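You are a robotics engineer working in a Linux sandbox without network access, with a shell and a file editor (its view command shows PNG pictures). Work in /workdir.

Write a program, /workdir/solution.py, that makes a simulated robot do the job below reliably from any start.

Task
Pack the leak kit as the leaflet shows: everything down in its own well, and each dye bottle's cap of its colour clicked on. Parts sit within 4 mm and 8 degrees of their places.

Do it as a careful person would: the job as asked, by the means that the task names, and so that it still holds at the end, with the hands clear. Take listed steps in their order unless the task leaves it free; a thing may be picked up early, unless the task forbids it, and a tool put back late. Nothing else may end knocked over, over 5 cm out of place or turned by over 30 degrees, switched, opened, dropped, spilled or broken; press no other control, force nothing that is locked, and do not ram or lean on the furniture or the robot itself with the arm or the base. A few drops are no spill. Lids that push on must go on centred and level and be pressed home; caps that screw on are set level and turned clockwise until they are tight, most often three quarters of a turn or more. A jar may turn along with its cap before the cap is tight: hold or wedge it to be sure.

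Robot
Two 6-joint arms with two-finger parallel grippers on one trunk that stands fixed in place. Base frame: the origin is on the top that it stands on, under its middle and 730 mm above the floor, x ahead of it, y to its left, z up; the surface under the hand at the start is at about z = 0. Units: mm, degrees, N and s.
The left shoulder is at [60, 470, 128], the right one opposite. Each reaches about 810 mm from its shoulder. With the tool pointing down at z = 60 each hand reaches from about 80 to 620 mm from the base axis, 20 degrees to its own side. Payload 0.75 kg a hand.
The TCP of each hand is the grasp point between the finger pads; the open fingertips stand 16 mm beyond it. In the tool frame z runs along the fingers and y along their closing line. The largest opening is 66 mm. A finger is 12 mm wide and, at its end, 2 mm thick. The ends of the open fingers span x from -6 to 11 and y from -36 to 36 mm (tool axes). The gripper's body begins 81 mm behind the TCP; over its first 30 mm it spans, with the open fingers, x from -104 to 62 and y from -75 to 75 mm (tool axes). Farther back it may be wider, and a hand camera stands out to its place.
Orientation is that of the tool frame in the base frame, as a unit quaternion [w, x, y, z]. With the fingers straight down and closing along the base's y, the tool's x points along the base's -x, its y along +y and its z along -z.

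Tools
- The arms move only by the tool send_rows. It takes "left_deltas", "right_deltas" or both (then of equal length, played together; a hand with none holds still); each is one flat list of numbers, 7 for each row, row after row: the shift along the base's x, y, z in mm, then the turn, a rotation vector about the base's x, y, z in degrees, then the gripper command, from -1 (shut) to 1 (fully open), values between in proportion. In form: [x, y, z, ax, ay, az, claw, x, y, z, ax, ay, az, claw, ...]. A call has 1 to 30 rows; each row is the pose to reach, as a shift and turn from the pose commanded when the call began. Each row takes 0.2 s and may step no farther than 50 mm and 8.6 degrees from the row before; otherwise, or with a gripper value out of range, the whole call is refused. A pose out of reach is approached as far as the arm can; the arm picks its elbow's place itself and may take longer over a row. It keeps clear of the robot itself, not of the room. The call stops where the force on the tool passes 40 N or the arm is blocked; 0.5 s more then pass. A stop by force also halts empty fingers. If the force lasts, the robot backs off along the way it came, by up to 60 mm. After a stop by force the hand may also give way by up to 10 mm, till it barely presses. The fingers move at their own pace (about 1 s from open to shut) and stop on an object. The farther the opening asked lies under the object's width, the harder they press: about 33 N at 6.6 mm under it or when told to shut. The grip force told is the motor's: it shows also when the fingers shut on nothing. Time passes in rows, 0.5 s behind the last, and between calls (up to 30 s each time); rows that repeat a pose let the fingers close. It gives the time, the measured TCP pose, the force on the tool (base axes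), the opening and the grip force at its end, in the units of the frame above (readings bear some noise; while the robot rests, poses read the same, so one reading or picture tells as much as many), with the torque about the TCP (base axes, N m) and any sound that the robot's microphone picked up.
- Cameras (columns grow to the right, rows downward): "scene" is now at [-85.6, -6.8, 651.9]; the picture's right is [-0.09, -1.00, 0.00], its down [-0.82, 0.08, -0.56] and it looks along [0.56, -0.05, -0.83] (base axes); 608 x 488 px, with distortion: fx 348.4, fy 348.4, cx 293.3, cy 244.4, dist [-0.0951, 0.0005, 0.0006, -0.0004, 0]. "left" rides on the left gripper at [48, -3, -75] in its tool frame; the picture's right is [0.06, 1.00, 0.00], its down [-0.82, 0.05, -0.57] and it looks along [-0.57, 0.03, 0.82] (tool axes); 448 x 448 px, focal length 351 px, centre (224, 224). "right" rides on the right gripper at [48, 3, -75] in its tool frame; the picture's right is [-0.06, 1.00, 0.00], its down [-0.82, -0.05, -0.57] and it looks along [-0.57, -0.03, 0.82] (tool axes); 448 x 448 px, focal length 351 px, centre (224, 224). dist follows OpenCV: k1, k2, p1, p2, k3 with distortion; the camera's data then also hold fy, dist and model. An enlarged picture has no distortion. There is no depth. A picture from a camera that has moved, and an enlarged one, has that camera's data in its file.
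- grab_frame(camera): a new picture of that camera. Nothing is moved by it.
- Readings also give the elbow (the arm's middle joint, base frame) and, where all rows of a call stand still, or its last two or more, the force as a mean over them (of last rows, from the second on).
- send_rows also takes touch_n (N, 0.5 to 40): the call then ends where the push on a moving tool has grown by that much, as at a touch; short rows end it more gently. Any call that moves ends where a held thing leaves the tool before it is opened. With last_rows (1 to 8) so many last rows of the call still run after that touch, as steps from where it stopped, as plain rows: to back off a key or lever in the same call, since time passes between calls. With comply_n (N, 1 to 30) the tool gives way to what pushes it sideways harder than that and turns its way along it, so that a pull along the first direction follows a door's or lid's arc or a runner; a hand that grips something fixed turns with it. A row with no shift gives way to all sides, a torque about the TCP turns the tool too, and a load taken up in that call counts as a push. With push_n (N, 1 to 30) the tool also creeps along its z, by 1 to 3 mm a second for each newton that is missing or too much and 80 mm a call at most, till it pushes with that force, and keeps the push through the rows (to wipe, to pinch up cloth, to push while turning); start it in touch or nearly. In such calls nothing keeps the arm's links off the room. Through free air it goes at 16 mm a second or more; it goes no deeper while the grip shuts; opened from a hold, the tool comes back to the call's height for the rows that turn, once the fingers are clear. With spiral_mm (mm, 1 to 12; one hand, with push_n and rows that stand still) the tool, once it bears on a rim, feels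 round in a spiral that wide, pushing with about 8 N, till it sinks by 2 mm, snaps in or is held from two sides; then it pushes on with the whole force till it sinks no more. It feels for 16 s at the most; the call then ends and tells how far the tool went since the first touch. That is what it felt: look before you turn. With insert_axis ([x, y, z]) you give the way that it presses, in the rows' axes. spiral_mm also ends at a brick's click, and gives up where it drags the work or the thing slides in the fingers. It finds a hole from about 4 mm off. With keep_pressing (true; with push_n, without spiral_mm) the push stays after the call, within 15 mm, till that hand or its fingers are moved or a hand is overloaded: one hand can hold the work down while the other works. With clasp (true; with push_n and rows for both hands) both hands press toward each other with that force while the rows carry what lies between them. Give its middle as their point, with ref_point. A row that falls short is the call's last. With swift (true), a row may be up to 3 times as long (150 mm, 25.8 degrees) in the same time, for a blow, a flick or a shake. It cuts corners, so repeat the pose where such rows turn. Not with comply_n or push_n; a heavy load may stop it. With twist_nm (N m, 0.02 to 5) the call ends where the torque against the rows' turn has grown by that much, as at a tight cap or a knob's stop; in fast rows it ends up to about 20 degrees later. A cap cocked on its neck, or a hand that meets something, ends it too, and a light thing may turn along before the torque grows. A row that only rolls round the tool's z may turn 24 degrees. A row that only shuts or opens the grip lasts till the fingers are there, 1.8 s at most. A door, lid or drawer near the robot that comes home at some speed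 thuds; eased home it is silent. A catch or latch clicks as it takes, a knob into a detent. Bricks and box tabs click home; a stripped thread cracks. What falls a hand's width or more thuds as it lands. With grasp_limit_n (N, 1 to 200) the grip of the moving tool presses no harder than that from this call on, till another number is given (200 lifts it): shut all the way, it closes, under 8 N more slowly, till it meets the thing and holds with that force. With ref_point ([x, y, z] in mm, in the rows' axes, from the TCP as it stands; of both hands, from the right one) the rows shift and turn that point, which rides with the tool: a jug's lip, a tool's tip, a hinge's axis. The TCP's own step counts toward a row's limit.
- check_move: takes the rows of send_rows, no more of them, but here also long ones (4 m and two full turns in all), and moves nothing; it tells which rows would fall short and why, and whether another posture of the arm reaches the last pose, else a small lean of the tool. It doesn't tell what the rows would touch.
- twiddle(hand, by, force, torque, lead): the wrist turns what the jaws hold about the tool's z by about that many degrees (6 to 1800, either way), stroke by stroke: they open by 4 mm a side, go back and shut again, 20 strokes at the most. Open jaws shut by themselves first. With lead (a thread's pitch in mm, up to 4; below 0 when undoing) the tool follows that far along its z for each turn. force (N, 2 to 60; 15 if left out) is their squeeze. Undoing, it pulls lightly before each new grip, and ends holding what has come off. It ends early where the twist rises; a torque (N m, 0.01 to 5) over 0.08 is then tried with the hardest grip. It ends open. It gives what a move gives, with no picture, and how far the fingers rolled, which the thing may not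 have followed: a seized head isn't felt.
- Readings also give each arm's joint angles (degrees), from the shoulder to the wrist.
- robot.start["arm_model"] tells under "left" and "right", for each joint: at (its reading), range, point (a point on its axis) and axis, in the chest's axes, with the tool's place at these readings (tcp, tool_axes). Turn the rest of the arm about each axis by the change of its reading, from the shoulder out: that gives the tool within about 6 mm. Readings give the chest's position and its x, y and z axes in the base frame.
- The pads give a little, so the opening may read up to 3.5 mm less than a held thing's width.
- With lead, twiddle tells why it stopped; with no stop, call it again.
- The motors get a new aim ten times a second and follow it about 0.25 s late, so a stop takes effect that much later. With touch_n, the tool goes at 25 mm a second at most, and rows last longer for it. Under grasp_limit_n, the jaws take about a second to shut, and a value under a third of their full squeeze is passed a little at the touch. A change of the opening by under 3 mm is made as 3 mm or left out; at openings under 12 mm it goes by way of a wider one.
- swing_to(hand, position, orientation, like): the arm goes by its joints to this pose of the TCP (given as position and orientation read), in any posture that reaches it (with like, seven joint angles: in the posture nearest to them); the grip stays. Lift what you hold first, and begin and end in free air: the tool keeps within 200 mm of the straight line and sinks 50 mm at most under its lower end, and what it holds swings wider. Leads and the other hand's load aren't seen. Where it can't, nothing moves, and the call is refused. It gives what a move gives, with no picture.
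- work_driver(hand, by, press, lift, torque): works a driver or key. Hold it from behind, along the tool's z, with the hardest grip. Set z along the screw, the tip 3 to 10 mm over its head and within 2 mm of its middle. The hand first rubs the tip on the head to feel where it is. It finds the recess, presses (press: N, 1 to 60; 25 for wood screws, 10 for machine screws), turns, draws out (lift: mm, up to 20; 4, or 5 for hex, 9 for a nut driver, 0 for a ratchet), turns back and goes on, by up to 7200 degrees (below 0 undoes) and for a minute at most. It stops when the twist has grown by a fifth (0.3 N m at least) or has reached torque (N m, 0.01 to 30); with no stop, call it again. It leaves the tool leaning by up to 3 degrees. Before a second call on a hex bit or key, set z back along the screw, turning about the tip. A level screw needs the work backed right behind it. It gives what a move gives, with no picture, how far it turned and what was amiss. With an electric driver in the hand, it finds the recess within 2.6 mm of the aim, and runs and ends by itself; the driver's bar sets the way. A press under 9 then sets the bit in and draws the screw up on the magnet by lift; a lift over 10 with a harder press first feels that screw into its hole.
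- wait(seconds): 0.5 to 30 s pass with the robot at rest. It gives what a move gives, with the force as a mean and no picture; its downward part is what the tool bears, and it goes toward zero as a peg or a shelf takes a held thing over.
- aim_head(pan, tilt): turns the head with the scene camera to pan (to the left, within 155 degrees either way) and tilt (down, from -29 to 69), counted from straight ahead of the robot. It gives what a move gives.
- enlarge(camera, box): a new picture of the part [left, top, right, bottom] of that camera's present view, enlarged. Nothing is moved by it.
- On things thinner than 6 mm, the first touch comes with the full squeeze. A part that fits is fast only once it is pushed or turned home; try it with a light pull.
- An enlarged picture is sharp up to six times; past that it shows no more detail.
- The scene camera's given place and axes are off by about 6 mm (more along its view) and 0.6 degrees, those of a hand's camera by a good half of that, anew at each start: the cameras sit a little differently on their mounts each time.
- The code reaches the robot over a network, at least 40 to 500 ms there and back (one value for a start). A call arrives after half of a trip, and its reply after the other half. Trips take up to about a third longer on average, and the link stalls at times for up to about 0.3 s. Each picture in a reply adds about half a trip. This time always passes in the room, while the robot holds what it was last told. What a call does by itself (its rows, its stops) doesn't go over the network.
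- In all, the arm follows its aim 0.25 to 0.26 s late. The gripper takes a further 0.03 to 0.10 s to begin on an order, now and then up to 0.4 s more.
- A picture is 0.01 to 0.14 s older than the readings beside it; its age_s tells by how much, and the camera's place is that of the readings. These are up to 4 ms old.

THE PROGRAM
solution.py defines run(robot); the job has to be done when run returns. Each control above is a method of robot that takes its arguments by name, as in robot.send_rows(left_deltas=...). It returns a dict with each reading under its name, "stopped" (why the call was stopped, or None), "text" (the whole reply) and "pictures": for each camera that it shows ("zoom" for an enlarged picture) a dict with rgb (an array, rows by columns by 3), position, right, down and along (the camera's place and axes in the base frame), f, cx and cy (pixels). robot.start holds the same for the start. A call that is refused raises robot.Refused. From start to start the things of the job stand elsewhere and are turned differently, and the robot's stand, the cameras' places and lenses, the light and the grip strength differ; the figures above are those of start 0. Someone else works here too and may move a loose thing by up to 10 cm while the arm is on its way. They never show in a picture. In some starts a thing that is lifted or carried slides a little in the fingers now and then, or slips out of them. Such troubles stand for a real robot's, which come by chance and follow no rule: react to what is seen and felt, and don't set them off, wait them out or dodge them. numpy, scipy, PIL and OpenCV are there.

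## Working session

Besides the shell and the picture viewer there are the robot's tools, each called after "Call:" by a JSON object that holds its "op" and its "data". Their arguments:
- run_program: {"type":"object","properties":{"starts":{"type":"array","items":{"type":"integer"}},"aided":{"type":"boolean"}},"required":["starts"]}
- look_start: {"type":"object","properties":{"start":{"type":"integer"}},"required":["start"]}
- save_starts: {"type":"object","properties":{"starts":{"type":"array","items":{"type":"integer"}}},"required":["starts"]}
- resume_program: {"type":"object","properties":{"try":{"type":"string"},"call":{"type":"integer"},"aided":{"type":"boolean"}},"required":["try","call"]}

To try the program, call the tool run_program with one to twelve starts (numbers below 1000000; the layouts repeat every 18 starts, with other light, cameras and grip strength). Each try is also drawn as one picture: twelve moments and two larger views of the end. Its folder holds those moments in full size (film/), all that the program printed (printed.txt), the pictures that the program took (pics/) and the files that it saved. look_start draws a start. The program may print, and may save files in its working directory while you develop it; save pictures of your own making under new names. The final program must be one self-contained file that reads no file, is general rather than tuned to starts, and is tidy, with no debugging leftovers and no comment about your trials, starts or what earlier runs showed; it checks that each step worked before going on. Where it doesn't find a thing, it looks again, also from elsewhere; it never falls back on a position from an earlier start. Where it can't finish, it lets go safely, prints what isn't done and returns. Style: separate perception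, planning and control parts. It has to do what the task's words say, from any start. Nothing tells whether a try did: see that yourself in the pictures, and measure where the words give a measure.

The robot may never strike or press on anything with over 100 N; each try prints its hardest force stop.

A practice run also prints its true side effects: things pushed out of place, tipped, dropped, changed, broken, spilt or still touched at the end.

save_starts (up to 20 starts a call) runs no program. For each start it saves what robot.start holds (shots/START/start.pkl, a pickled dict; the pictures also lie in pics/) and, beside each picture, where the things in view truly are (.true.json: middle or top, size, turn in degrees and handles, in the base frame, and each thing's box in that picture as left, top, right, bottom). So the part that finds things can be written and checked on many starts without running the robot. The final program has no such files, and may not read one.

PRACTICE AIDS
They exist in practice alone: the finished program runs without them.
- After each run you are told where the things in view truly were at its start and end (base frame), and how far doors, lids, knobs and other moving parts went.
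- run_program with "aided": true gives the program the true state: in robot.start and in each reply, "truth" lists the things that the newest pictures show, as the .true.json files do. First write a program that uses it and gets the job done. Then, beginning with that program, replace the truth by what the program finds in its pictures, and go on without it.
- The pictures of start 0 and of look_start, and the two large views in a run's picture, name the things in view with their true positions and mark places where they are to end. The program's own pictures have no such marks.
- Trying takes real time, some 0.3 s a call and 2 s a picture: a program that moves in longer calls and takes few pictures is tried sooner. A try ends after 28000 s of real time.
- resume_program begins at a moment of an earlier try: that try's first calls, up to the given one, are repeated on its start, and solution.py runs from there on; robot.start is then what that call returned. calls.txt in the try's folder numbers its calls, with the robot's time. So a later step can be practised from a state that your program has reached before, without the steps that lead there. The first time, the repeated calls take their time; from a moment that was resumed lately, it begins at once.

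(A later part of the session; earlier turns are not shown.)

```bash
cd /workdir; cat src/d_wsearch.py
```

```text
# ======================================================================================
# Perception: searching pictures for the case, the leaflet and the parts
# ======================================================================================

PLAIN = [PAINT[name] for name in ('mat', 'foam', 'table')]


class Survey:
    """A view at half its size, with how well the known bodies explain each of its pixels."""

    def __init__(self, view, bodies, small_things=True):
        self.view, self.small_things, (width, height) = view, small_things, view.size // 2
        self.pixels = 2 * grid(range(width), range(height)) + .5
        self.rays = view.rays(self.pixels).reshape(-1, 3)
        self.depth, self.paint, _ = (a.reshape(height, width) for a in cast(bodies, view.eye, self.rays))
        small = cv2.resize(view.rgb[:2 * height, :2 * width], (int(width), int(height)), interpolation=cv2.INTER_AREA)
        self.tones, plain = tones(small), np.isin(self.paint, PLAIN)
        self.misfits, self.known = {}, np.where(self.paint == PAINT['unknown'], 3, 6).astype(np.float32)
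        if small_things:
            span = np.clip(30 * view.f / np.median(np.minimum(self.depth, 1000)), 8, 100)
            usual = tones(cv2.medianBlur(small, 2 * int(span) + 1))
            self.known = np.minimum(self.known, (((self.tones - usual) / np.float32([.05, .07, .11])) ** 2).sum(-1))
        plain = plain if (self.paint == PAINT['mat']).mean() < .03 else self.paint == PAINT['mat']
        if plain.any():
            self.tones -= np.median(self.tones[plain] - PAINT_TONES[self.paint[plain]], 0)
        self.explain(self.paint)
        self.known[self.paint == PAINT['finger']] = 0

    def misfit(self, paint):
        """How unlike a paint each pixel is; shade and glare make a colour paler, but keep its hue."""
        if paint not in self.misfits:
            tone = PAINT_TONES[paint]
            strength, hue = np.linalg.norm(tone[:2]), unit(tone[:2])
            axes = np.array([np.r_[hue, 0] / (.12 + .25 * strength), np.r_[-hue[1], hue[0], 0] / (.06 + .08 * strength), Z / .27])
            axes *= 2 if paint in PLAIN else 1
            self.misfits[paint] = np.minimum((((self.tones - tone) @ axes.T.astype(np.float32)) ** 2).sum(-1), 9)
        return self.misfits[paint]

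    def explain(self, paints):
        for paint in np.unique(paints[paints >= 0]):
            near = cv2.dilate((paints == paint).astype(np.uint8), np.ones((3, 3), np.uint8)) > 0
            self.known[near] = np.minimum(self.known, self.misfit(paint))[near]

    def add(self, shape, T):
        """Takes one more body as known, with all that lies within its outline."""
        depth, paint, _ = (a.reshape(self.depth.shape) for a in cast([(shape, T)], self.view.eye, self.rays))
        inside = depth < self.depth
        self.explain(np.where(inside, paint, -1))
        self.known[inside], self.depth[inside] = 0, depth[inside]

    def unexplained(self, points, size):
        """Whether anything that is not yet known shows at these points, or within size of them."""
        pixels = self.view.project(points)
        span = int(size * self.view.f / np.median(np.linalg.norm(points - self.view.eye, axis=1)) / 2) + 1
        u, v = np.clip(pixels / 2, 0, self.view.size // 2 - 1).astype(int).T
        return self.view.shows(pixels, 8) & (cv2.blur(self.known, (span, span))[v, u] >= 1.2 * self.small_things - 1e-3)

    def sweep(self, shape, T, shifts):
        """How much better the pixels are explained with the shape at T moved by each of the shifts, less what stays
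        unexplained round its outline."""
        view, middles = self.view, apply(T, [shape.middle])[0] + shifts
        far = ((middles - view.eye) @ view.place[:3, 2:3]).astype(np.float32)
        size = np.sort(shape.high - shape.low)
        steps = np.arange(-1.3 * shape.reach, 1.3 * shape.reach, np.sqrt(size[1] * size[2]) / 11) * 1.2 * view.f / far.mean()
        offsets = grid(steps, steps).reshape(-1, 2).astype(np.float32)
        depth, paints, which = cast([(shape, shifted(T, shifts.mean(0)))], view.eye,
                                    view.rays(view.project(middles.mean(0)) + offsets))
        inside = which == 0
        ring = cv2.dilate(inside.astype(np.uint8).reshape(len(steps), -1), np.ones((3, 3), np.uint8)).ravel() > inside
        centres = view.project(middles).astype(np.float32)

        def cells(mask):
            return tuple(np.clip((centres[:, k:k + 1] + far.mean() / far * offsets[mask, k]) / 2 + .25, 0,
                                 self.known.shape[1 - k] - 1).astype(np.int32) for k in (1, 0))

        kinds, layer, counts = np.unique(paints[inside], return_inverse=True, return_counts=True)
        v, u = cells(inside)
        gains = np.array([self.known - self.misfit(paint) for paint in kinds])[layer, v, u]
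        weights = counts[layer] ** -.5 / np.sqrt(counts).sum()
        if not self.small_things:
            return gains @ weights
        away = np.linalg.norm(middles - view.eye, axis=1)[:, None] + depth[inside] - np.linalg.norm(middles.mean(0) - view.eye)
        return (gains * (self.depth[v, u] > away - 12)) @ weights - .4 * self.known[cells(ring)].mean(1)


def likely_poses(surveys, shape, poses, places, count, apart):
    """The best (score, pose, view) triples for a shape at these poses moved to these places, some way apart."""
    found, middle = [], places + apply(poses[0], [shape.middle])[0] * Z
    nearest = np.argmin([survey.view.off_centre(middle) for survey in surveys], 0)
    for k, survey in enumerate(surveys):
        here = places[(nearest == k) & survey.unexplained(middle, shape.reach)]
        for T in poses if len(here) else ():
            scores = survey.sweep(shape, T, here)
            for _ in range(4):
                best = scores.argmax()
                found.append((scores[best], shifted(T, here[best]), survey.view))
                scores[np.linalg.norm(here - here[best], axis=1) < apart] = -np.inf
    found.sort(key=lambda triple: -triple[0])
    kept = []
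    for triple in found:
        near = [other for other in kept if np.linalg.norm(apply(other[1] - triple[1], [shape.middle])) < apart]
        if len(kept) < count and len(near) < 3 and all(np.abs(other[1] - triple[1])[:3, :3].max() > .3 for other in near):
            kept.append(triple)
    return kept


class Overview:
    """The scene camera, its pose set right by the case that stands level on the mat."""

    def __init__(self, robot):
        self.robot, self.fix, self.whole = robot, np.eye(4), None

    def aim(self, pan):
        self.robot.aim_head(pan=float(pan), tilt=50.)
        self.whole = self.robot.grab_frame(camera='scene')['pictures']['scene']

    def look(self, centre, radius):
        """An enlarged view of what lies within radius of a point."""
        whole = View(self.whole)
        local = (np.asarray(centre) - whole.eye) @ whole.place[:3, :3]
        flat, (k1, k2) = local[:2] / local[2], self.whole['dist'][:2]
        half = np.minimum(radius / local[2] * whole.f * whole.size / whole.size[1], whole.size / 2 - 1)
        middle = flat * (1 + k1 * (flat @ flat) + k2 * (flat @ flat) ** 2) * whole.f + whole.centre
        middle = np.clip(middle, half, whole.size - half)
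        view = View(self.robot.enlarge(camera='scene', box=np.r_[middle - half, middle + half].tolist())['pictures']['zoom'])
        view.place = self.fix @ view.place
        return view


RESTING, ASKEW = np.array([6, 6, 1, 1, 1, 12.]), np.array([6, 6, 6, 12, 12, 12.])


def wing_pose(view, part, T, around):
    """A bung's pose, turned about its axis to where the outline of its wing agrees best with the view."""
    wing, around = Shape(part.shape.solids[-1:]), around + [(Shape(part.shape.solids[:-1]), T)]

    def agreement(turn):
        contour = Contour(view, wing, turn, around)
        if not len(contour.points):
            return 0
        pixels, normals, scale = contour.project(turn)
        strength = contour.strength(pixels, normals, np.array([-.7, 0, .7]) * np.median(scale)).max(1)
        return (np.minimum(strength, 1).sum() + 1.5) / (len(strength) + 10)

    return max(T @ spin(2, np.arange(0, 180, 4)), key=agreement)


def cap_cues(view, T):
    """How well a view bears out that a cap lies this way round: by the groove near its closed end, and by whether
    the end that faces the camera has a dark bore."""
    light, middle, axis = np.log(view.smooth.sum(-1) + 30), apply(T, [12 * Z])[0], T[:3, 2]
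    lean, side = unit(view.eye - middle) @ axis, unit(np.cross(axis, view.eye - middle))

    def arc(radius, degrees):
        return radius * (np.cross(side, axis) * np.cos(np.radians(degrees))[:, None] + side * np.sin(np.radians(degrees))[:, None])

    profile = sample(light, view.project(middle + arc(9.7, pitches(45, 5))[:, None] + np.outer(np.arange(4.5, 9.6, .25), axis))).mean(0)
    groove = (np.minimum(profile[:-8], profile[8:]) - profile[4:-4]).max()
    rows = np.array([arc(radius, way + pitches(25)) for radius in (7.3, 2.5) for way in (90, -90)])
    face = sample(light, view.project(middle + 12 * np.sign(lean) * axis + rows)).mean(1)
    bore = np.clip((face[:2].min() - face[2:].mean() - .35) / .15, -1, 1) * (abs(lean) > .45)
    return np.clip(groove / .02, 0, 3) - bore * np.sign(lean)


def right_way_round(fit, refit):
    """A cap's outline is much the same from both ends: turns its fit end for end if the view speaks for that."""
    other = refit(fit.pose @ turned(np.eye(4), about(0, 180), fit.shape.middle))
    gain = cap_cues(fit.views[0], other.pose) - cap_cues(fit.views[0], fit.pose)
    return other if gain + 3 * (other.quality - fit.quality) > 1 else fit


def best_fit(view, part, guess, around, spread, reach):
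    """Fits a part; a cap is tried both ways round, and a bung's wing at all angles."""
    fit = Fit([view], part.shape, guess, around, spread, reach)
    if part.winged and reach > 3:
        return max(fit, Fit([view], part.shape, wing_pose(view, part, fit.pose, around), around, spread, 2), key=lambda fit: fit.merit)
    return right_way_round(fit, lambda T: Fit([view], part.shape, T, around, spread, 3)) if part.bottle else fit


class Finder:
    """Keeps the world's poses in step with what the scene camera shows."""

    def __init__(self, world, overview):
        self.world, self.overview = world, overview

    def find_case(self):
        world, view = self.world, self.overview.look([460, 0, FOAM_TOP], 330)
        ground = [(world.fixtures[0], pose([460, y, FOAM_TOP])) for y in (-150, 150)]
        places = np.insert(grid(range(330, 620, 10), range(-250, 251, 10)).reshape(-1, 2), 2, FOAM_TOP, 1)
        guesses = likely_poses([Survey(view, ground, False)], world.case_shape, spin(2, np.arange(0, 360, 10)), places, 4, 40)
        fit = max((Fit([view], world.case_shape, T, ground, [12, 12, 8, .6, .6, 5], 20) for _, T, _ in guesses),
                  key=lambda fit: fit.quality)
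        fit = Fit([view], world.case_shape, fit.pose, [(shape, fit.pose) for shape in world.fixtures], [8, 8, 8, .6, .6, 2], 3)
        if fit.quality > .6:
            world.case = pose(np.r_[fit.pose[:2, 3], FOAM_TOP], about(2, heading(fit.pose[:3, 0])))
            self.overview.fix = world.case @ inverse(fit.pose) @ self.overview.fix
        return fit.quality > .6

    def find_leaflet(self, least):
        world, view = self.world, self.overview.look([200, 0, 80], 400)
        around, shape = world.bodies(world.leaflet_shape), world.leaflet_shape
        places = np.insert(grid(range(100, 300, 8), range(-240, 241, 8)).reshape(-1, 2), 2, 0, 1)
        guesses = likely_poses([Survey(view, around, False)], shape, spin(2, pitches(35, 5)), places, 8, 20)
        fit = max((Fit([view], shape, T, around, [15, 40, 1, .2, .2, 4], 40) for _, T, _ in guesses), key=lambda fit: fit.quality)
        if fit.quality > least:
            world.leaflet = fit.pose
        return fit.quality > least

    def find_workplace(self):
        """Finds the case and the leaflet, turning the head if need be."""
        for pan, least in ((0, .7), (-20, .7), (20, .7), (0, .5)):
            self.overview.aim(pan)
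            if self.find_case() and self.find_leaflet(least):
                return True
        return False

    def panorama(self):
        return [self.overview.look(centre, 235) for centre in apply(self.world.case, [(0, y, -20) for y in (-300, 0, 300)])]

    def follow_case(self, view, arms):
        """If the case has been shoved, moves it in the world, and with it the mat and all that lies on them."""
        world = self.world
        fit = Fit([view], world.case_shape, world.case, world.bodies(world.case_shape) + arms, [6, 6, .1, .05, .05, 2], 10)
        shove = difference(fit.pose, world.case)
        if fit.quality > .6 and fit.count > 150 and np.abs(shove * (1, 1, 0, 0, 0, 3)).max() > 1.2:
            moved = pose(world.case[:3, 3] + shove[:3] * (1, 1, 0), about(2, heading(fit.pose[:3, 0])))
            for part in world.parts:
                if part.pose is not None and world.level(part.centre()[:2]) > 0:
                    part.pose = moved @ inverse(world.case) @ part.pose
            world.case = moved

    def review(self, parts, arms):
        """Forgets those of these parts that are in plain view of the camera, but no longer where they were."""
        views, gone = self.panorama(), []
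        self.follow_case(views[1], arms)
        for part in parts:
            view = min(views, key=lambda view: view.off_centre(part.centre()))
            fit = Fit([view], part.shape, part.pose, self.world.bodies(part.shape) + arms, [2, 2, 1.5, 2, 2, 4], 3)
            bare = len(Contour(view, part.shape, part.pose, []).points)
            if fit.quality < .33 and fit.expected > .5 * bare:
                gone.append(part)
        for part in gone:
            self.world.lose(part)
        return gone

    def audit(self, arms):
        """Takes those parts as not packed that plainly show out of their seats."""
        world = self.world
        views = [self.overview.look(centre, 100) for centre in apply(world.case, [(0, y, 10) for y in (-100, 0, 100)])]
        self.follow_case(self.overview.look(world.case[:3, 3], 235), arms)
        for part in [part for part in world.parts if part.packed]:
            view = min(views, key=lambda view: view.off_centre(part.centre()))
            fit = Fit([view], part.shape, part.pose, world.bodies(part.shape) + arms, [2, 2, 2, 3, 3, 4], 5)
            if fit.expected > 30:
                seen, part.pose = part.pose, fit.pose
                part.packed, part.pose = fit.quality > .4 and world.near_seat(part, 4, 4, 8), seen

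    def inventory(self, views, arms, thorough):
        """Searches the views for the parts whose place isn't known: the surest finds first, to rule out their looks."""
        world = self.world
        surveys = [Survey(view, world.bodies(*[part.shape for part in world.parts]) + arms) for view in views]
        for part in world.parts:
            for survey in surveys if part.pose is not None else ():
                survey.add(part.shape, part.pose)
        found = []
        for least in (.68, .55, .42):
            for part in sorted(world.missing(), key=lambda part: part.drab):
                fit = self.search(part, surveys, arms, part.rests if thorough else part.rests[:part.usual], thorough, least)
                if fit:
                    part.pose, found = fit.pose, found + [part]
                    for survey in surveys:
                        survey.add(part.shape, part.pose)
        return found

    def search(self, part, surveys, arms, rests, thorough, least):
        """Looks for a part that rests in one of these ways; gives the best fit, if it is of the least quality."""
        world, around = self.world, self.world.bodies(part.shape) + arms
        hunches = [(world.case @ home, [1.5, 5, 1, 1, 1, 1.5], least - .2) for home in part.homes]
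        if part.last is not None:
            seats = [world.seat(part)] if part.bottle is None or part.bottle.pose is not None else []
            hunches += [(T, [3, 3, 4, 4, 4, 6], max(least, .6)) for T in seats + [part.last]]
        for T, spread, enough in hunches:
            view = min((survey.view for survey in surveys), key=lambda view: view.off_centre(T[:3, 3]))
            fit = Fit([view], part.shape, T, around, spread, 6)
            if fit.quality > enough and fit.count > 25:
                return fit
        guesses = []
        for rest in rests:
            poses = spin(2, part.headings(rest, 20)) @ rest
            guesses += likely_poses(surveys, part.shape, poses, world.ground(thorough), 6 if least > .6 else 12, 15)
        best, merit = None, 0
        for score, T, view in sorted(guesses, key=lambda triple: -triple[0])[:8 if least > .6 else 16]:
            for spread in [RESTING, ASKEW][:1 + thorough] if score > 0 and score / 8 + .9 > merit else ():
                fit = Fit([view], part.shape, T, around, spread, 8)
                if fit.quality > least and fit.count > 15 and fit.quality + score / 8 - .1 * (spread is ASKEW) > merit:
                    best, merit = fit, fit.quality + score / 8 - .1 * (spread is ASKEW)
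        return best

    def inspect(self, part, arms):
        """Sharpens a part's pose in an enlarged view."""
        view = self.overview.look(part.centre(), 95)
        fit = best_fit(view, part, part.pose, self.world.bodies(part.shape) + arms, [3, 3, 1, 3, 3, 8], 4)
        if fit.quality > .45:
            part.pose = fit.pose
```

```bash
cd /workdir; cat src/e_kin.py src/f_plan.py
```

```text
# ======================================================================================
# Kinematics, and their calibration against what the hand's camera sees
# ======================================================================================

SHOULDER = np.eye(6)[1]


class Kinematics:
    """One arm: as its readings tell it (nominal), and as it truly stands (tool, camera).

    The true arm differs by an offset in each joint, and by the seats of the shoulder and of the camera. What is
    still wrong at the place where the hand works is taken up by fix.
    """

    LOW, HIGH = np.array([-100, -70, 21, -105, 14, -171]), np.array([100, 68.5, 150, 105, 122, 171])
    GIVE = np.array([1, 1, 3, 3, 2, 1.4])
    DOUBT = np.r_[np.full(6, 2.), 8, 8, 8, .6, .6, .6, 3.5, 3.5, 3.5, .4, .4, .4]
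    FLANGE = np.array([[0, 0, 1], [0, 1, 0], [-1, 0, 0.]])

    def __init__(self, model, chest, mount):
        points = np.array(model['point']) + chest
        self.shoulder, self.side, self.mount = points[1], np.sign(points[1, 1]), mount
        upper = points[3] - points[1]
        self.upper, self.fore = np.linalg.norm(upper), np.linalg.norm(points[5] - points[3])
        self.hand = np.linalg.norm(np.array(model['tcp']) + chest - points[5])
        self.crook = angle_between(upper, Z) * np.sign(upper[:2] @ (points[5] - points[3])[:2]) - model['at'][1]
        self.errors, self.covariance, self.sightings = np.zeros(18), np.diag(self.DOUBT ** 2), []
        self.fix = np.eye(4)

    def nominal(self, q):
        """The tool's pose, the elbow and the wrist."""
        q = np.asarray(q, float)
        waist = about(2, -self.side * q[..., 0])
        elbow = self.shoulder + (waist @ about(1, q[..., 1] + self.crook))[..., 2] * self.upper
        fore = waist @ about(1, q[..., 1] + q[..., 2] - 90)
        wrist = elbow + fore[..., 0] * self.fore
        turn = (fore @ about(0, -self.side * q[..., 3]) @ about(1, q[..., 4]) @ about(0, -self.side * q[..., 5])
                @ self.FLANGE)
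        return pose(wrist + turn[..., 2] * self.hand, turn), elbow, wrist

    def stand(self, errors):
        return self.fix @ pose(self.shoulder) @ twist(errors[6:12]) @ pose(-self.shoulder)

    def tool(self, q, errors=None):
        errors = self.errors if errors is None else errors
        return self.stand(errors) @ self.nominal(q + errors[:6])[0]

    def limbs(self, q):
        """The tool's pose, the elbow and the wrist as they truly stand, for an array of postures."""
        stand, (T, elbow, wrist) = self.stand(self.errors), self.nominal(q + self.errors[:6])
        return stand @ T, apply(stand, elbow), apply(stand, wrist)

    def lens(self, errors=None):
        """The camera's pose in the tool frame."""
        return self.mount @ twist((self.errors if errors is None else errors)[12:])

    def solve(self, T, leeway=0.):
        """The joint readings that put the tool at the poses T, and whether they are within the limits and a leeway."""
        T = inverse(self.stand(self.errors)) @ T
        wrist = T[..., :3, 3] - T[..., :3, 2] * self.hand - self.shoulder
        far, out = np.linalg.norm(wrist, axis=-1), np.hypot(wrist[..., 0], wrist[..., 1])
        cosine = (self.upper ** 2 + far ** 2 - self.fore ** 2) / (2 * self.upper * far)
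        lean = np.arctan2(out, wrist[..., 2]) - np.arccos(np.clip(cosine, -1, 1))
        pitch = np.degrees(np.arctan2(self.upper * np.cos(lean) - wrist[..., 2], out - self.upper * np.sin(lean)))
        bearing, lift = np.degrees(np.arctan2(wrist[..., 1], wrist[..., 0])), np.degrees(lean) - self.crook
        m = np.swapaxes(about(2, bearing) @ about(1, pitch), -1, -2) @ T[..., :3, :3] @ self.FLANGE.T
        rolls = -self.side * np.degrees([np.arctan2(m[..., 1, 0], -m[..., 2, 0]), np.arctan2(m[..., 0, 1], m[..., 0, 2])])
        q = np.stack([-self.side * bearing, lift, pitch + 90 - lift, rolls[0],
                      np.degrees(np.arccos(np.clip(m[..., 0, 0], -1, 1))), rolls[1]], -1) - self.errors[:6]
        return q, (cosine < 1) & ((q > self.LOW - leeway * self.GIVE) & (q < self.HIGH + leeway * self.GIVE)).all(-1)

    def heaved(self, q, rise, point=(0, 0, 0)):
        """The postures after the shoulder alone has raised a point of the tool."""
        out = np.linalg.norm((self.tool(q) @ pose(point))[..., :2, 3] - self.shoulder[:2], axis=-1)
        return q - np.multiply.outer(np.degrees(rise / out), SHOULDER)

    def parking(self):
        """A posture out of the way of the work and of the scene camera."""
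        return self.solve(pose([300, self.side * 600, 240], about(2, self.side * 28) @ DOWN))[0]

    def jacobian(self, q, point=(0, 0, 0)):
        """Shift and turn of a point of the tool for a degree of each joint."""
        return difference(self.nominal(q + .01 * np.eye(6))[0] @ pose(point), self.nominal(q)[0] @ pose(point)).T / .01

    def doubt(self, q, point):
        """The covariance of the shift and turn by which things at a point are seen wrong from a posture."""
        lever = pose(apply(inverse(self.tool(q) @ self.lens()), [point])[0])
        poses = np.array([self.tool(q, errors) @ self.lens(errors) @ lever for errors in self.errors + .01 * np.eye(19, 18)])
        slope = difference(poses[:-1], poses[-1]).T / .01
        return slope @ self.covariance @ slope.T + np.diag([.8, .8, .8, .2, .2, .2]) ** 2

    def learn(self, q, seen, about_point, covariance):
        """Refits the errors, given one more true camera pose with the covariance of its shift and turn about a point."""
        floor = np.diag([.3, .3, .3, .08, .08, .08]) ** 2
        lever = pose(apply(inverse(seen), [about_point])[0])
        self.sightings.append((q, seen @ lever, lever, np.linalg.cholesky(np.linalg.inv(covariance + floor)).T))
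        joints, targets, levers, weights = (np.array(a) for a in zip(*self.sightings))

        def misfit(errors):
            return (weights @ difference(self.tool(joints, errors) @ self.lens(errors) @ levers, targets)[..., None])[..., 0]

        trust = np.ones(len(joints))
        for _ in range(4):
            now = misfit(self.errors)
            slope = np.stack([(misfit(self.errors + .01 * e) - now) / .01 for e in np.eye(18)], -1)
            normal = np.einsum('n,nki,nkj->ij', trust, slope, slope) + np.diag(self.DOUBT ** -2)
            pull = np.einsum('n,nki,nk->i', trust, slope, now) + self.errors / self.DOUBT ** 2
            self.errors = self.errors - np.linalg.solve(normal, pull)
            trust = 1 / (1 + (misfit(self.errors) ** 2).sum(1) / 40)
        self.covariance = np.linalg.inv(normal)


# ======================================================================================
# Planning: clearance, routes, and the choice of arm, grasp and stopover
# ======================================================================================

class Space:
    """The free space round one arm."""

    ENOUGH = 22.
    FINGER_MARGINS = np.tile(1 + (Gripper.TIP[2] - Gripper.SECTIONS[:, 0]) / 14, 10)

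    def __init__(self, world, kin):
        self.world, self.kin = world, kin

    def gaps(self, q, opening, left_out=(), held=None, enough=ENOUGH):
        """The least room (mm) round the arm in each posture; held is a part with its pose in the tool frame."""
        T, elbow, wrist = self.kin.limbs(q)
        across, shares = unit(np.cross(Z, wrist - self.kin.shoulder))[:, None], np.linspace(0, 1, 9)[1:, None]
        upper = self.kin.shoulder + (elbow - self.kin.shoulder)[:, None] * shares[2:]
        fore = elbow[:, None] + (wrist - elbow)[:, None] * shares
        links = [link + side * across * half for side in (1, -1) for link, half in ((upper, 28), (fore, 30 - 22 * shares))]
        points = [apply(T, Gripper.fingers(opening)), apply(T, Gripper.BALLS[:, :3])] + links
        radii = [self.FINGER_MARGINS, Gripper.BALLS[:, 3], np.full(28, 36.)]
        if held:
            points, radii = points + [apply(T @ held[1], held[0].skin)], radii + [np.ones(len(held[0].skin))]
        points, radii = np.concatenate(points, 1).reshape(-1, 3), np.tile(np.concatenate(radii), len(q))
        low, high, room = points - radii[:, None], points + radii[:, None], np.full(len(points), enough)
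        for shape, place in self.world.bodies(*left_out):
            corners = apply(place, shape.corners)
            near = np.flatnonzero(low[:, 2] < corners[:, 2].max() + enough)
            for k in (1, 0):
                near = near[(low[near, k] < corners[:, k].max() + enough) & (high[near, k] > corners[:, k].min() - enough)]
            if len(near):
                away = shape.distance((points[near] - place[:3, 3]) @ place[:3, :3], radii[near] + enough)
                room[near] = np.minimum(room[near], away - radii[near])
        own = np.linalg.norm(apply(T, Gripper.BALLS[:, :3])[..., :2] - self.kin.shoulder[:2], axis=-1).min(1) - 85
        return np.minimum(room.reshape(len(q), -1).min(1), own)

    def exits(self, q):
        """Postures above and behind a posture."""
        T = self.kin.tool(q)
        ways = np.array([Z, unit(Z - T[:3, 2]), -T[:3, 2]])
        raised, ok = self.kin.solve(shifted(T, np.vstack([ways * 35, ways * 75])))
        return np.vstack([raised[ok], q - np.outer([3, 7, 15, 28], SHOULDER)])

    def route(self, start, goal, opening, left_out=(), held=None, roomy=35.):
        """Postures along a short path that keeps well clear of everything, with the room at each; or None."""
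        random, exits = np.random.default_rng(0), [self.exits(start), self.exits(goal)]
        between = start + (goal - start) * random.uniform(-.1, 1.1, (30, 6)) + random.normal(size=(30, 6)) * (8, 6, 10, 10, 12, 0)
        between = np.clip(between - np.outer(random.uniform(5, 35, 30), SHOULDER), self.kin.LOW, self.kin.HIGH)
        nodes = np.vstack([start, goal, *exits, between])
        owner = np.repeat([1, 0, 0, 1, 2], [1, 1, len(exits[0]), len(exits[1]), len(between)])

        def toll(room):
            return 1 + ((roomy - room) / 8) ** 2 + np.exp(np.minimum((5 - room) / 1.5, 12))

        rooms = self.gaps(nodes, opening, left_out, held, roomy)
        lengths = np.linalg.norm((nodes[:, None] - nodes) * (8, 8, 6, 3, 3, 2), axis=-1)
        costs = 25 + lengths + np.minimum(lengths, 40) * (toll(rooms)[:, None] + toll(rooms) - 2) / 4
        for end in (0, 1):
            costs[end, owner != end] = costs[owner != end, end] = 0
        legs, guessed = {}, np.ones(costs.shape, bool)
        for _ in range(300):
            before, path = dijkstra(costs, indices=0, return_predecessors=True)[1], [1]
            while path[0] != 0:
                path.insert(0, before[path[0]])
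            unknown = [leg for leg in zip(path, path[1:]) if leg not in legs]
            if not unknown:
                postures, room = (np.concatenate(column) for column in zip(*(legs[leg] for leg in zip(path, path[1:]))))
                return (postures, room) if room.min() > min(3, rooms[:2].min() - 2) else None
            for a, b in unknown:
                q = np.linspace(nodes[a], nodes[b], int(lengths[a, b] / 14) + 3)[1:]
                legs[a, b] = q, self.gaps(q, opening, left_out, held, roomy)
                costs[a, b], guessed[a, b] = 25 + lengths[a, b] * toll(legs[a, b][1]).mean(), False
            costs[guessed] *= 1.02
        return None

    def widest(self, postures, least, left_out):
        """The opening, of least or some more, that still leaves the fingers room in all these postures."""
        for opening in np.minimum(least + np.array([10, 7, 4]), Gripper.FULL_OPENING):
            if self.gaps(postures, opening, left_out).min() > min(3, self.gaps(postures, least, left_out).min() - .3):
                return opening
        return least

    def strain(self, T, leeway=0.):
        """The postures for these tool poses, and how awkward they are (inf where the arm can't take them)."""
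        q, ok = self.kin.solve(T, leeway)
        spare = np.minimum(q - self.kin.LOW, self.kin.HIGH - q)
        cost = (np.maximum(1 - spare / (5, 5, 20, 10, 12, 10), 0) ** 2).sum(-1) * 3
        return q, np.where(ok, cost, np.inf)


class Move:
    """A carry: the arm, its grasp (the tool in the part's frame), the part's pose at the end, and the tool's then."""

    def __init__(self, cost, arm=None, index=None, target=None, tool=None, final=False):
        self.cost, self.arm, self.index, self.target, self.tool, self.final = cost, arm, index, target, tool, final


class Planner:
    """Chooses how a part gets to its seat: in one carry, or with a stopover for a new grasp. With slack (mm) it makes
    do with less room, with joints nearer their ends, and with letting go higher up."""

    BACK, STOPOVER = 60., 9.

    def __init__(self, world, spaces, slack=0.):
        self.world, self.spaces, self.slack = world, spaces, slack

    def reach(self, arm, tools, rise, back):
        """Postures at each tool pose, above it and behind it, and a cost that knows nothing of obstacles."""
        space = self.spaces[arm]
        q, strain = space.strain(np.stack([tools, shifted(tools, rise * Z), tools @ pose(-back * Z)]), self.slack / 2)
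        tilt, sight = angle_between(tools[..., :3, 2], -Z), angle_between((tools @ space.kin.mount)[..., :3, 2], -Z)
        cost = strain.max(0) + (tilt / 40) ** 2 + 3 * tools[..., 2, 1] ** 2 + (np.maximum(sight - 45, 0) / 25) ** 2
        level = np.abs(tools[..., 2, 1]) < .45 + self.slack / 20
        return q, np.where((np.ptp(q, axis=0).max(-1) < 45) & (tilt < 88) & level, cost, np.inf)

    def rate(self, arm, part, tools, openings, rise, back):
        """The cost of these tool poses at a part, the fingers being that far open."""
        cost, down = np.full(tools.shape[:-2], np.inf), tools[..., 2, 2] < 0
        q, costs = self.reach(arm, tools[down], rise, back)
        openings, room = np.broadcast_to(openings, cost.shape)[down], np.full(len(costs), Space.ENOUGH)
        for postures, spare in zip(q, (0, 0, 3)):
            ok = np.flatnonzero(np.isfinite(costs))
            for some in np.array_split(ok, len(ok) // 1500 + 1) if len(ok) else ():
                room[some] = np.minimum(room[some], self.spaces[arm].gaps(postures[some], openings[some], [part.shape]) - spare)
            costs[room < -self.slack] = np.inf
        cost[down] = costs + 4 * np.exp(-np.maximum(room, -5) / 2.5)
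        return cost

    def picks(self, arm, part, T, grasps):
        """For each grasp the least cost of taking the part from the pose T, and the tool's pose then."""
        tools = T @ part.spins[:, None] @ grasps.poses
        cost = self.rate(arm, part, tools, grasps.openings, 10, self.BACK)
        return cost.min(0), tools[cost.argmin(0), np.arange(len(grasps.poses))]

    def places(self, arm, part, T, grasps, final):
        """For each grasp the least cost of setting the part down at the pose T, and the tool's pose when it lets go."""
        costs, poses = np.full(len(grasps.poses), np.inf), np.zeros(grasps.poses.shape)
        for lift in np.unique(np.linspace(0, part.drop * (1 + self.slack / 3) if final else 2 * self.slack, 4)):
            todo = np.flatnonzero(costs > .3 * lift + 1.5)
            tools = shifted(T, lift * Z) @ part.spins[:, None] @ grasps.poses[todo]
            cost = self.rate(arm, part, tools, grasps.releases[todo], final * part.depth - lift + 10, 35) + .3 * lift
            better = cost.min(0) < costs[todo]
            costs[todo[better]], poses[todo[better]] = cost.min(0)[better], tools[cost.argmin(0), np.arange(len(todo))][better]
        return costs, poses

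    def first_move(self, part):
        """The arm, the tool's pose and the grasp to take the part with, or None."""
        taken = {arm: self.picks(arm, part, part.pose, part.grasps) for arm in self.spaces}
        move = self.carry(part, part.grasps, {arm: taken[arm][0] + part.grasps.costs for arm in self.spaces})
        if np.isfinite(move.cost):
            return move.arm, taken[move.arm][1][move.index], part.grasps[move.index]
        return None

    def any_move(self, part, grasps):
        """The same with no thought of what comes next: to press a part on, or to get it out of an awkward place."""
        taken = {arm: self.picks(arm, part, part.pose, grasps) for arm in self.spaces}
        arm = min(taken, key=lambda arm: (taken[arm][0] + grasps.costs).min())
        k = (taken[arm][0] + grasps.costs).argmin()
        return (arm, taken[arm][1][k], grasps[k]) if np.isfinite(taken[arm][0][k]) else None

    def carry(self, part, grasps, costs, aside=False):
        """The cheapest way on for a part that is held by one of these grasps, at these costs for each arm."""
        seat, best = self.world.seat(part), Move(np.inf)

        def consider(target, final, onward):
            nonlocal best
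            for arm, cost in costs.items():
                ok = np.flatnonzero(cost + onward < best.cost)
                if len(ok):
                    more, tools = self.places(arm, part, target, grasps[ok], final)
                    k = (cost[ok] + more).argmin()
                    move = Move(cost[ok[k]] + more[k] + onward, arm, ok[k], target, tools[k], final)
                    best = move if move.cost < best.cost else best

        if not aside:
            consider(seat, True, 0)
        if best.cost > self.STOPOVER + 3 and any(np.isfinite(cost).any() for cost in costs.values()):
            lasts = {arm: self.places(arm, part, seat, part.grasps, True)[0] + part.grasps.costs for arm in self.spaces}
            for T, bound in self.stopovers(part, [(grasps, costs)] + [(part.grasps, lasts)] * (not aside)):
                if bound + self.STOPOVER < best.cost:
                    onward = [30.] * aside
                    for arm, cost in lasts.items():
                        ok = np.flatnonzero(np.isfinite(cost))
                        onward += list(cost[ok] + self.picks(arm, part, T, part.grasps[ok])[0]) if len(ok) else []
                    consider(T, False, self.STOPOVER + min(onward, default=np.inf))
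        return best

    def resting_poses(self, part, rest, arms):
        """Poses on the mat or on the foam where the part rests safely, with room round it, in reach of these arms."""
        world = self.world
        local = np.vstack([grid(np.arange(-100, 170, 22), np.arange(-396, 397, 22)).reshape(-1, 2),
                           grid(np.arange(-84, 85, 7), np.arange(-140, 141, 7)).reshape(-1, 2)])
        spots = apply(world.case, np.insert(local, 2, 0, 1))
        spots[:, 2] = world.level(spots[:, :2])
        body = apply(rest, part.skin)
        foot, body = (np.linalg.norm(points[:, :2], axis=1).max() for points in (body[body[:, 2] < body[:, 2].min() + 1.5], body))
        lying = abs(rest[2, 2]) < .99
        rim = local[:, None] + circle(foot + 5 if lying else foot - 1, 0, 4)[0][:, :2]
        hollow = np.any([well.holds(rim) for well in FOAM.wells], 0) | ((np.abs(rim) > FOAM.half - 2).any(-1) & (spots[:, 2:] > MAT_TOP))
        hollow |= lying & np.any([well.holds(local) for well in FOAM.wells], 0)[:, None]
        room = np.where(hollow.mean(1) > (0 if lying else .2), -1, 25.)
        ring = spots[:, None] + np.vstack([circle(r, 3, 12)[0] for r in (body, body / 2)])
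        for shape, T in world.bodies(part.shape, *world.fixtures[:2]):
            gaps = shape.distance(apply(inverse(T), ring.reshape(-1, 3)), 25).reshape(len(spots), -1).min(1)
            room = np.minimum(room, np.where((shape is world.case_shape) & (spots[:, 2] > MAT_TOP), 12, gaps))
        far = [np.min([np.linalg.norm(spots[:, :2] - self.spaces[arm].kin.shoulder[:2], axis=1) for arm in side], 0) for side in arms]
        cost = np.maximum(np.abs(np.array(far) - 440) - 60, 0).max(0) / 25 - room / 8 + 10 * hollow.mean(1)
        cost += np.linalg.norm(spots - world.seat(part)[:3, 3], axis=1) / 150 + np.where(room < 5, np.inf, 0)
        chosen = []
        while len(chosen) < 24 and np.isfinite(cost.min()):
            chosen.append(spots[cost.argmin()])
            cost[np.linalg.norm(spots - chosen[-1], axis=1) < 25] = np.inf
        return (pose(np.reshape(chosen, (-1, 3)))[:, None] @ spin(2, part.headings(rest, 30)) @ rest).reshape(-1, 4, 4)

    def stopovers(self, part, legs):
        """Poses to rest the part in, the most promising first, each with a lower bound of the cost of the legs."""
        legs = [(grasps, {arm: cost for arm, cost in costs.items() if np.isfinite(cost).any()}) for grasps, costs in legs]
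        if not all(costs for _, costs in legs):
            return []
        poses = np.vstack([self.resting_poses(part, part.rests[k], [costs for _, costs in legs]) for k in part.steady])
        bounds = np.zeros(len(poses))
        for grasps, costs in legs:
            alive, least = np.flatnonzero(np.isfinite(bounds)), np.full(len(poses), np.inf)
            for arm, cost in costs.items():
                few = np.argsort(cost)[:np.isfinite(cost).sum()]
                for k in few[::len(few) // 16 + 1]:
                    tools = poses[alive, None] @ part.spins @ grasps.poses[k]
                    level = (tools[..., 2, 2] < -.2) & (np.abs(tools[..., 2, 1]) < .45)
                    reach = np.full(level.shape, np.inf)
                    reach[level] = self.reach(arm, tools[level], 10, self.BACK)[1]
                    least[alive] = np.minimum(least[alive], reach.min(1) + cost[k])
            bounds += least
        order = np.argsort(bounds)[:np.isfinite(bounds).sum()]
        return [(poses[k], bounds[k] + .5) for k in np.r_[order[:20], order[20::len(order) // 30 + 1]]]
```

```bash
cd /workdir; cat src/g_arm.py
```

```text
# ======================================================================================
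# Control: moving one arm and its fingers
# ======================================================================================

class Setback(Exception):
    """A step didn't go as planned."""


class Arm:
    """Moves one arm by joint paths, aiming ahead of each joint by its sag and its friction."""

    STIFFNESS = np.array([43, 265, 227, 10, 37, 10.4])  # N m / rad
    JUMP = np.array([.12, .25, .6, .25, .5, .3])  # a joint that breaks loose goes at least so far
    SCATTER = np.array([.06, .12, .2, .1, .17, .13])  # and it comes to rest about so far from where it should
    TEAMS = np.insert((np.arange(32)[:, None] >> np.arange(5)) & 1, 1, 1, 1)  # the shoulder with any of the other joints

    def __init__(self, robot, name):
        self.robot, self.name, self.reading = robot, name, robot.start
        mount = inverse(self.read_pose()) @ View(robot.start['pictures'][name]).place
        self.kin = Kinematics(robot.start['arm_model'][name], np.array(robot.start['chest position']), mount)
        self.opening, self.aim, self.way, self.adrift = Gripper.FULL_OPENING, None, np.zeros(6), True
        self.trim = np.zeros((2, 6))  # what each joint's lag has been found to differ by, going back and going on
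        self.clicked = False

    def value(self, key):
        return self.reading[f'{self.name}_{key}']

    def read_pose(self):
        w, x, y, z = self.value('orientation')
        return pose(self.value('position'), Rotation.from_quat([x, y, z, w]).as_matrix())

    def joints(self):
        """The joint readings, sharpened by the finer reading of the tool's pose."""
        q = np.delete(np.array(self.value('joint angles')), 2)
        weight = 1 / np.array([.1, .1, .1, .06, .06, .06])
        slope = self.kin.jacobian(q) * weight[:, None]
        miss = difference(self.read_pose(), self.kin.nominal(q)[0]) * weight
        return q + np.linalg.solve(slope.T @ slope + np.eye(6) / .05 ** 2, slope.T @ miss)

    def tool(self):
        return self.kin.tool(self.joints())

    def width(self):
        return self.value('gripper_width')

    def lag(self, q, way):
        """By how much the joints stay off their aim at q, when they last moved this way (-1 to 1 each)."""
        T, elbow, wrist = self.kin.nominal(q)
        out = [np.linalg.norm(p[:2] - self.kin.shoulder[:2]) for p in (elbow, wrist, wrist + 75 * T[:3, 2])]
        load = np.dot(out, [8.9e-3, 3.7e-3, 7.4e-3]) * np.array([0, 1, 0, 0, 0, 0])
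        sag, friction = .21 * load + [0, 0, .33, 0, 0, 0], .07 * load + [.16, .63, .45, .19, .27, .22]
        return sag - way * friction + ((1 - way) * self.trim[0] + (1 + way) * self.trim[1]) / 2

    def note_lag(self, moved):
        """Learns from where these joints have come to rest in free air."""
        q = self.joints()
        self.trim += .3 * np.clip(q - self.aim - self.lag(q, self.way), -1, 1) * moved * (self.way == [[-1], [1]])

    def command(self, control, **arguments):
        try:
            self.reading = getattr(self.robot, control)(**arguments)
        except self.robot.Refused as refusal:
            raise Setback(f'refused: {refusal}') from None
        self.clicked |= any(sound in self.reading['text'] for sound in ('snap', 'click'))
        if self.reading['stopped']:
            self.aim, self.way, self.adrift = self.joints(), np.zeros(6), True
            raise Setback(self.reading['stopped'])

    def anchor(self):
        """Makes the commanded pose known again, by commanding the present one outright. Needs free air."""
        q = self.joints()
        aim = q - self.lag(q, np.zeros(6))
        T = self.kin.nominal(aim)[0]
        x, y, z, w = Rotation.from_matrix(T[:3, :3]).as_quat().tolist()
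        self.command('swing_to', hand=self.name, position=T[:3, 3].tolist(), orientation=[w, x, y, z], like=np.insert(q, 2, 0).tolist())
        self.aim, self.way, self.adrift = aim, np.zeros(6), False

    def play(self, aims, **options):
        """Sends one row for each aim, and more where aims lie too far apart."""
        rows = [self.aim]
        for aim in aims:
            step = difference(self.kin.nominal(aim)[0], self.kin.nominal(rows[-1])[0])
            parts = int(max(np.linalg.norm(step[:3]) / 47, np.linalg.norm(step[3:]) / 8.2)) + 1
            rows += list(np.linspace(rows[-1], aim, parts + 1)[1:])
        rows = np.array(rows[1:])
        while len(rows):
            deltas = difference(self.kin.nominal(rows[:30])[0], self.kin.nominal(self.aim)[0])
            count = int(np.argmax(np.r_[np.linalg.norm(deltas[:, 3:], axis=1), 180] > 165))
            flat = np.c_[deltas[:count], np.full(count, 2 * self.opening / Gripper.FULL_OPENING - 1)].ravel().tolist()
            self.command('send_rows', **{self.name + '_deltas': flat}, **options)
            self.aim, rows = rows[count - 1], rows[count:]

    def follow(self, path, speed):
        """Goes through the joint readings of a path at a speed, or at one for each, setting off and arriving gently."""
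        corners = np.vstack([self.joints(), path])
        marks = np.arange(len(corners))
        shares = np.linspace(0, len(path), 200)
        dense = np.array([np.interp(shares, marks, joint) for joint in corners.T]).T
        poses = self.kin.nominal(dense)[0]
        steps = difference(poses[1:], poses[:-1])
        spans = np.r_[0, np.maximum(np.linalg.norm(steps[:, :3], axis=1), 5.2 * np.linalg.norm(steps[:, 3:], axis=1)) + 1e-6]
        gone, limit = np.cumsum(spans), np.interp(shares, marks[1:], np.broadcast_to(speed, len(path)))
        limit[[0, -1]] = 25
        clock = np.cumsum(spans / (limit + 4 * np.abs(gone[:, None] - gone)).min(1))
        ticks = np.linspace(0, clock[-1], int(clock[-1] / .2) + 2)[1:]
        aims, before = [], corners[0]
        for q in np.array([np.interp(ticks, clock, joint) for joint in dense.T]).T:
            self.way = np.clip(self.way + (q - before) / .08, -1, 1)
            aims.append(q - self.lag(q, self.way))
            before = q
        self.play(aims + aims[-1:])
        self.note_lag(np.ptp(corners, axis=0) > 1)

    def glide(self, goal, speed=60.):
        """Takes the tool to a pose on a straight line."""
        start = self.tool()
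        step = difference(goal, start)
        shares = np.linspace(0, 1, int(np.abs(step).max() / 8) + 2)[1:, None]
        path, ok = self.kin.solve(pose(start[:3, 3] + shares * step[:3], rot(shares * step[3:]) @ start[:3, :3]), 2.5)
        if not ok.all() or np.abs(np.diff(np.vstack([self.joints(), path]), axis=0)).max() > 30:
            raise Setback('out of reach')
        self.follow(path, speed)

    def nudge(self, step, ahead=0., rows=1):
        """Turns those joints whose step isn't zero, and leaves the others stuck where they are."""
        q, moving = self.joints(), step != 0
        self.way = np.where(moving, np.sign(step), self.way)
        return [np.where(moving, q + share * step + ahead - self.lag(q, self.way), self.aim)
                for share in np.r_[np.arange(1, rows + 1) / rows, 1]]

    def heave(self, rise):
        """Raises or lowers the tool by the shoulder alone, which never lets it swerve."""
        q = self.joints()
        self.play(self.nudge(self.kin.heaved(q, rise) - q, rows=int(abs(rise) / 7) + 1))

    def height(self, goal, point):
        """How far a point of the tool is above where the goal puts it."""
        return ((self.tool() - goal) @ pose(point))[2, 3]

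    def correction(self, goal, point, tolerance):
        """The joints' step that brings a point of the tool to where the goal puts it. A joint takes no part where
        its scatter would cost more than it gains, by the tolerance of each shift and turn."""
        q = self.joints()
        landed = self.kin.heaved(q, -self.height(goal, point), point)
        miss = difference(goal @ pose(point), self.kin.tool(landed) @ pose(point))
        slope = self.kin.jacobian(landed, point) / tolerance[:, None]
        teams = slope * self.TEAMS[:, None]
        across = np.swapaxes(teams, 1, 2)
        steps = np.linalg.solve(across @ teams + np.eye(6) / 2.5 ** 2, (across @ (miss / tolerance))[..., None])[..., 0]
        level = slope - np.outer(slope[:, 1], slope[2] / slope[2, 1])
        costs = ((miss / tolerance - steps @ slope.T) ** 2).sum(1) + self.TEAMS @ (.5 * ((level * self.SCATTER) ** 2).sum(0) + .5)
        return landed - q + steps[costs.argmin()]

    def line_up(self, goal, point, tolerance, tries=7):
        """Sets the other joints, in free air above the goal, so that the shoulder alone can lower the tool onto it.
        Tells whether anything had to move."""
        start = self.reading
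        for _ in range(tries):
            step = self.correction(goal, point, tolerance) * (1 - SHOULDER)
            if not step.any():
                break
            q, rises = self.joints(), self.kin.jacobian(self.joints(), point)[2]
            lowest = self.height(goal, point) + np.minimum(step * rises - (step != 0) * self.JUMP * np.abs(rises), 0).sum()
            if lowest < 3:
                self.heave(6 - lowest)
                continue
            short = (step != 0) & (np.abs(step) < self.JUMP)
            run_up = np.where(short, step + 1.4 * self.JUMP * np.where(np.abs(rises) > 1, np.sign(rises), -np.sign(step)), step)
            aims = self.nudge(run_up)
            if short.any():
                self.way = np.where(short, np.sign(step - run_up), self.way)
                aims += [np.where(short, q + step - self.lag(q, self.way), aims[-1])] * 2
            self.play(aims)
            self.note_lag(step != 0)
        return self.reading is not start

    def lower(self, goal, point, slack=1.2):
        """Lowers a point of the tool by the shoulder to the height that the goal gives it, never pressing hard; tells
        how far above that it stays."""
        for ahead in (-.1, .1, .4):
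            height, q = self.height(goal, point), self.joints()
            if height < slack:
                break
            self.play(self.nudge(self.kin.heaved(q, -height, point) - q, ahead, int(height / 4) + 1))
        return self.height(goal, point)

    def sink(self, goal, point, tolerance):
        """Takes a point of the tool straight down to where the goal puts it; tells how far above that it stays."""
        self.play(self.nudge(self.correction(goal, point, tolerance), rows=2))
        return self.height(goal, point)

    def press(self, force, point):
        """Presses straight down with a point of the tool, by aiming past the joints as far as they give under that
        force (N)."""
        q, self.way = self.joints(), SHOULDER
        give = np.degrees(-force * np.degrees(self.kin.jacobian(q, point)[2]) / 1000 / self.STIFFNESS)
        self.play([q + give - self.lag(q, self.way)] * 3)

    def relax(self):
        """Aims each joint at the middle of its friction, so that the tool presses on nothing and stays where it is."""
        q, self.way = self.joints(), np.zeros(6)
        self.play([q - self.lag(q, self.way)])

    def grip(self, opening, force=200.):
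        """Sets the fingers, and waits till they are there or hold something."""
        rows = 1 + int(abs(opening - self.width()) / 33)
        self.opening = opening
        self.play([self.aim] * rows, grasp_limit_n=float(force))

    def look(self):
        """A view from the hand's camera, placed by the calibration."""
        return View(self.robot.grab_frame(camera=self.name)['pictures'][self.name], self.tool() @ self.kin.lens())
```

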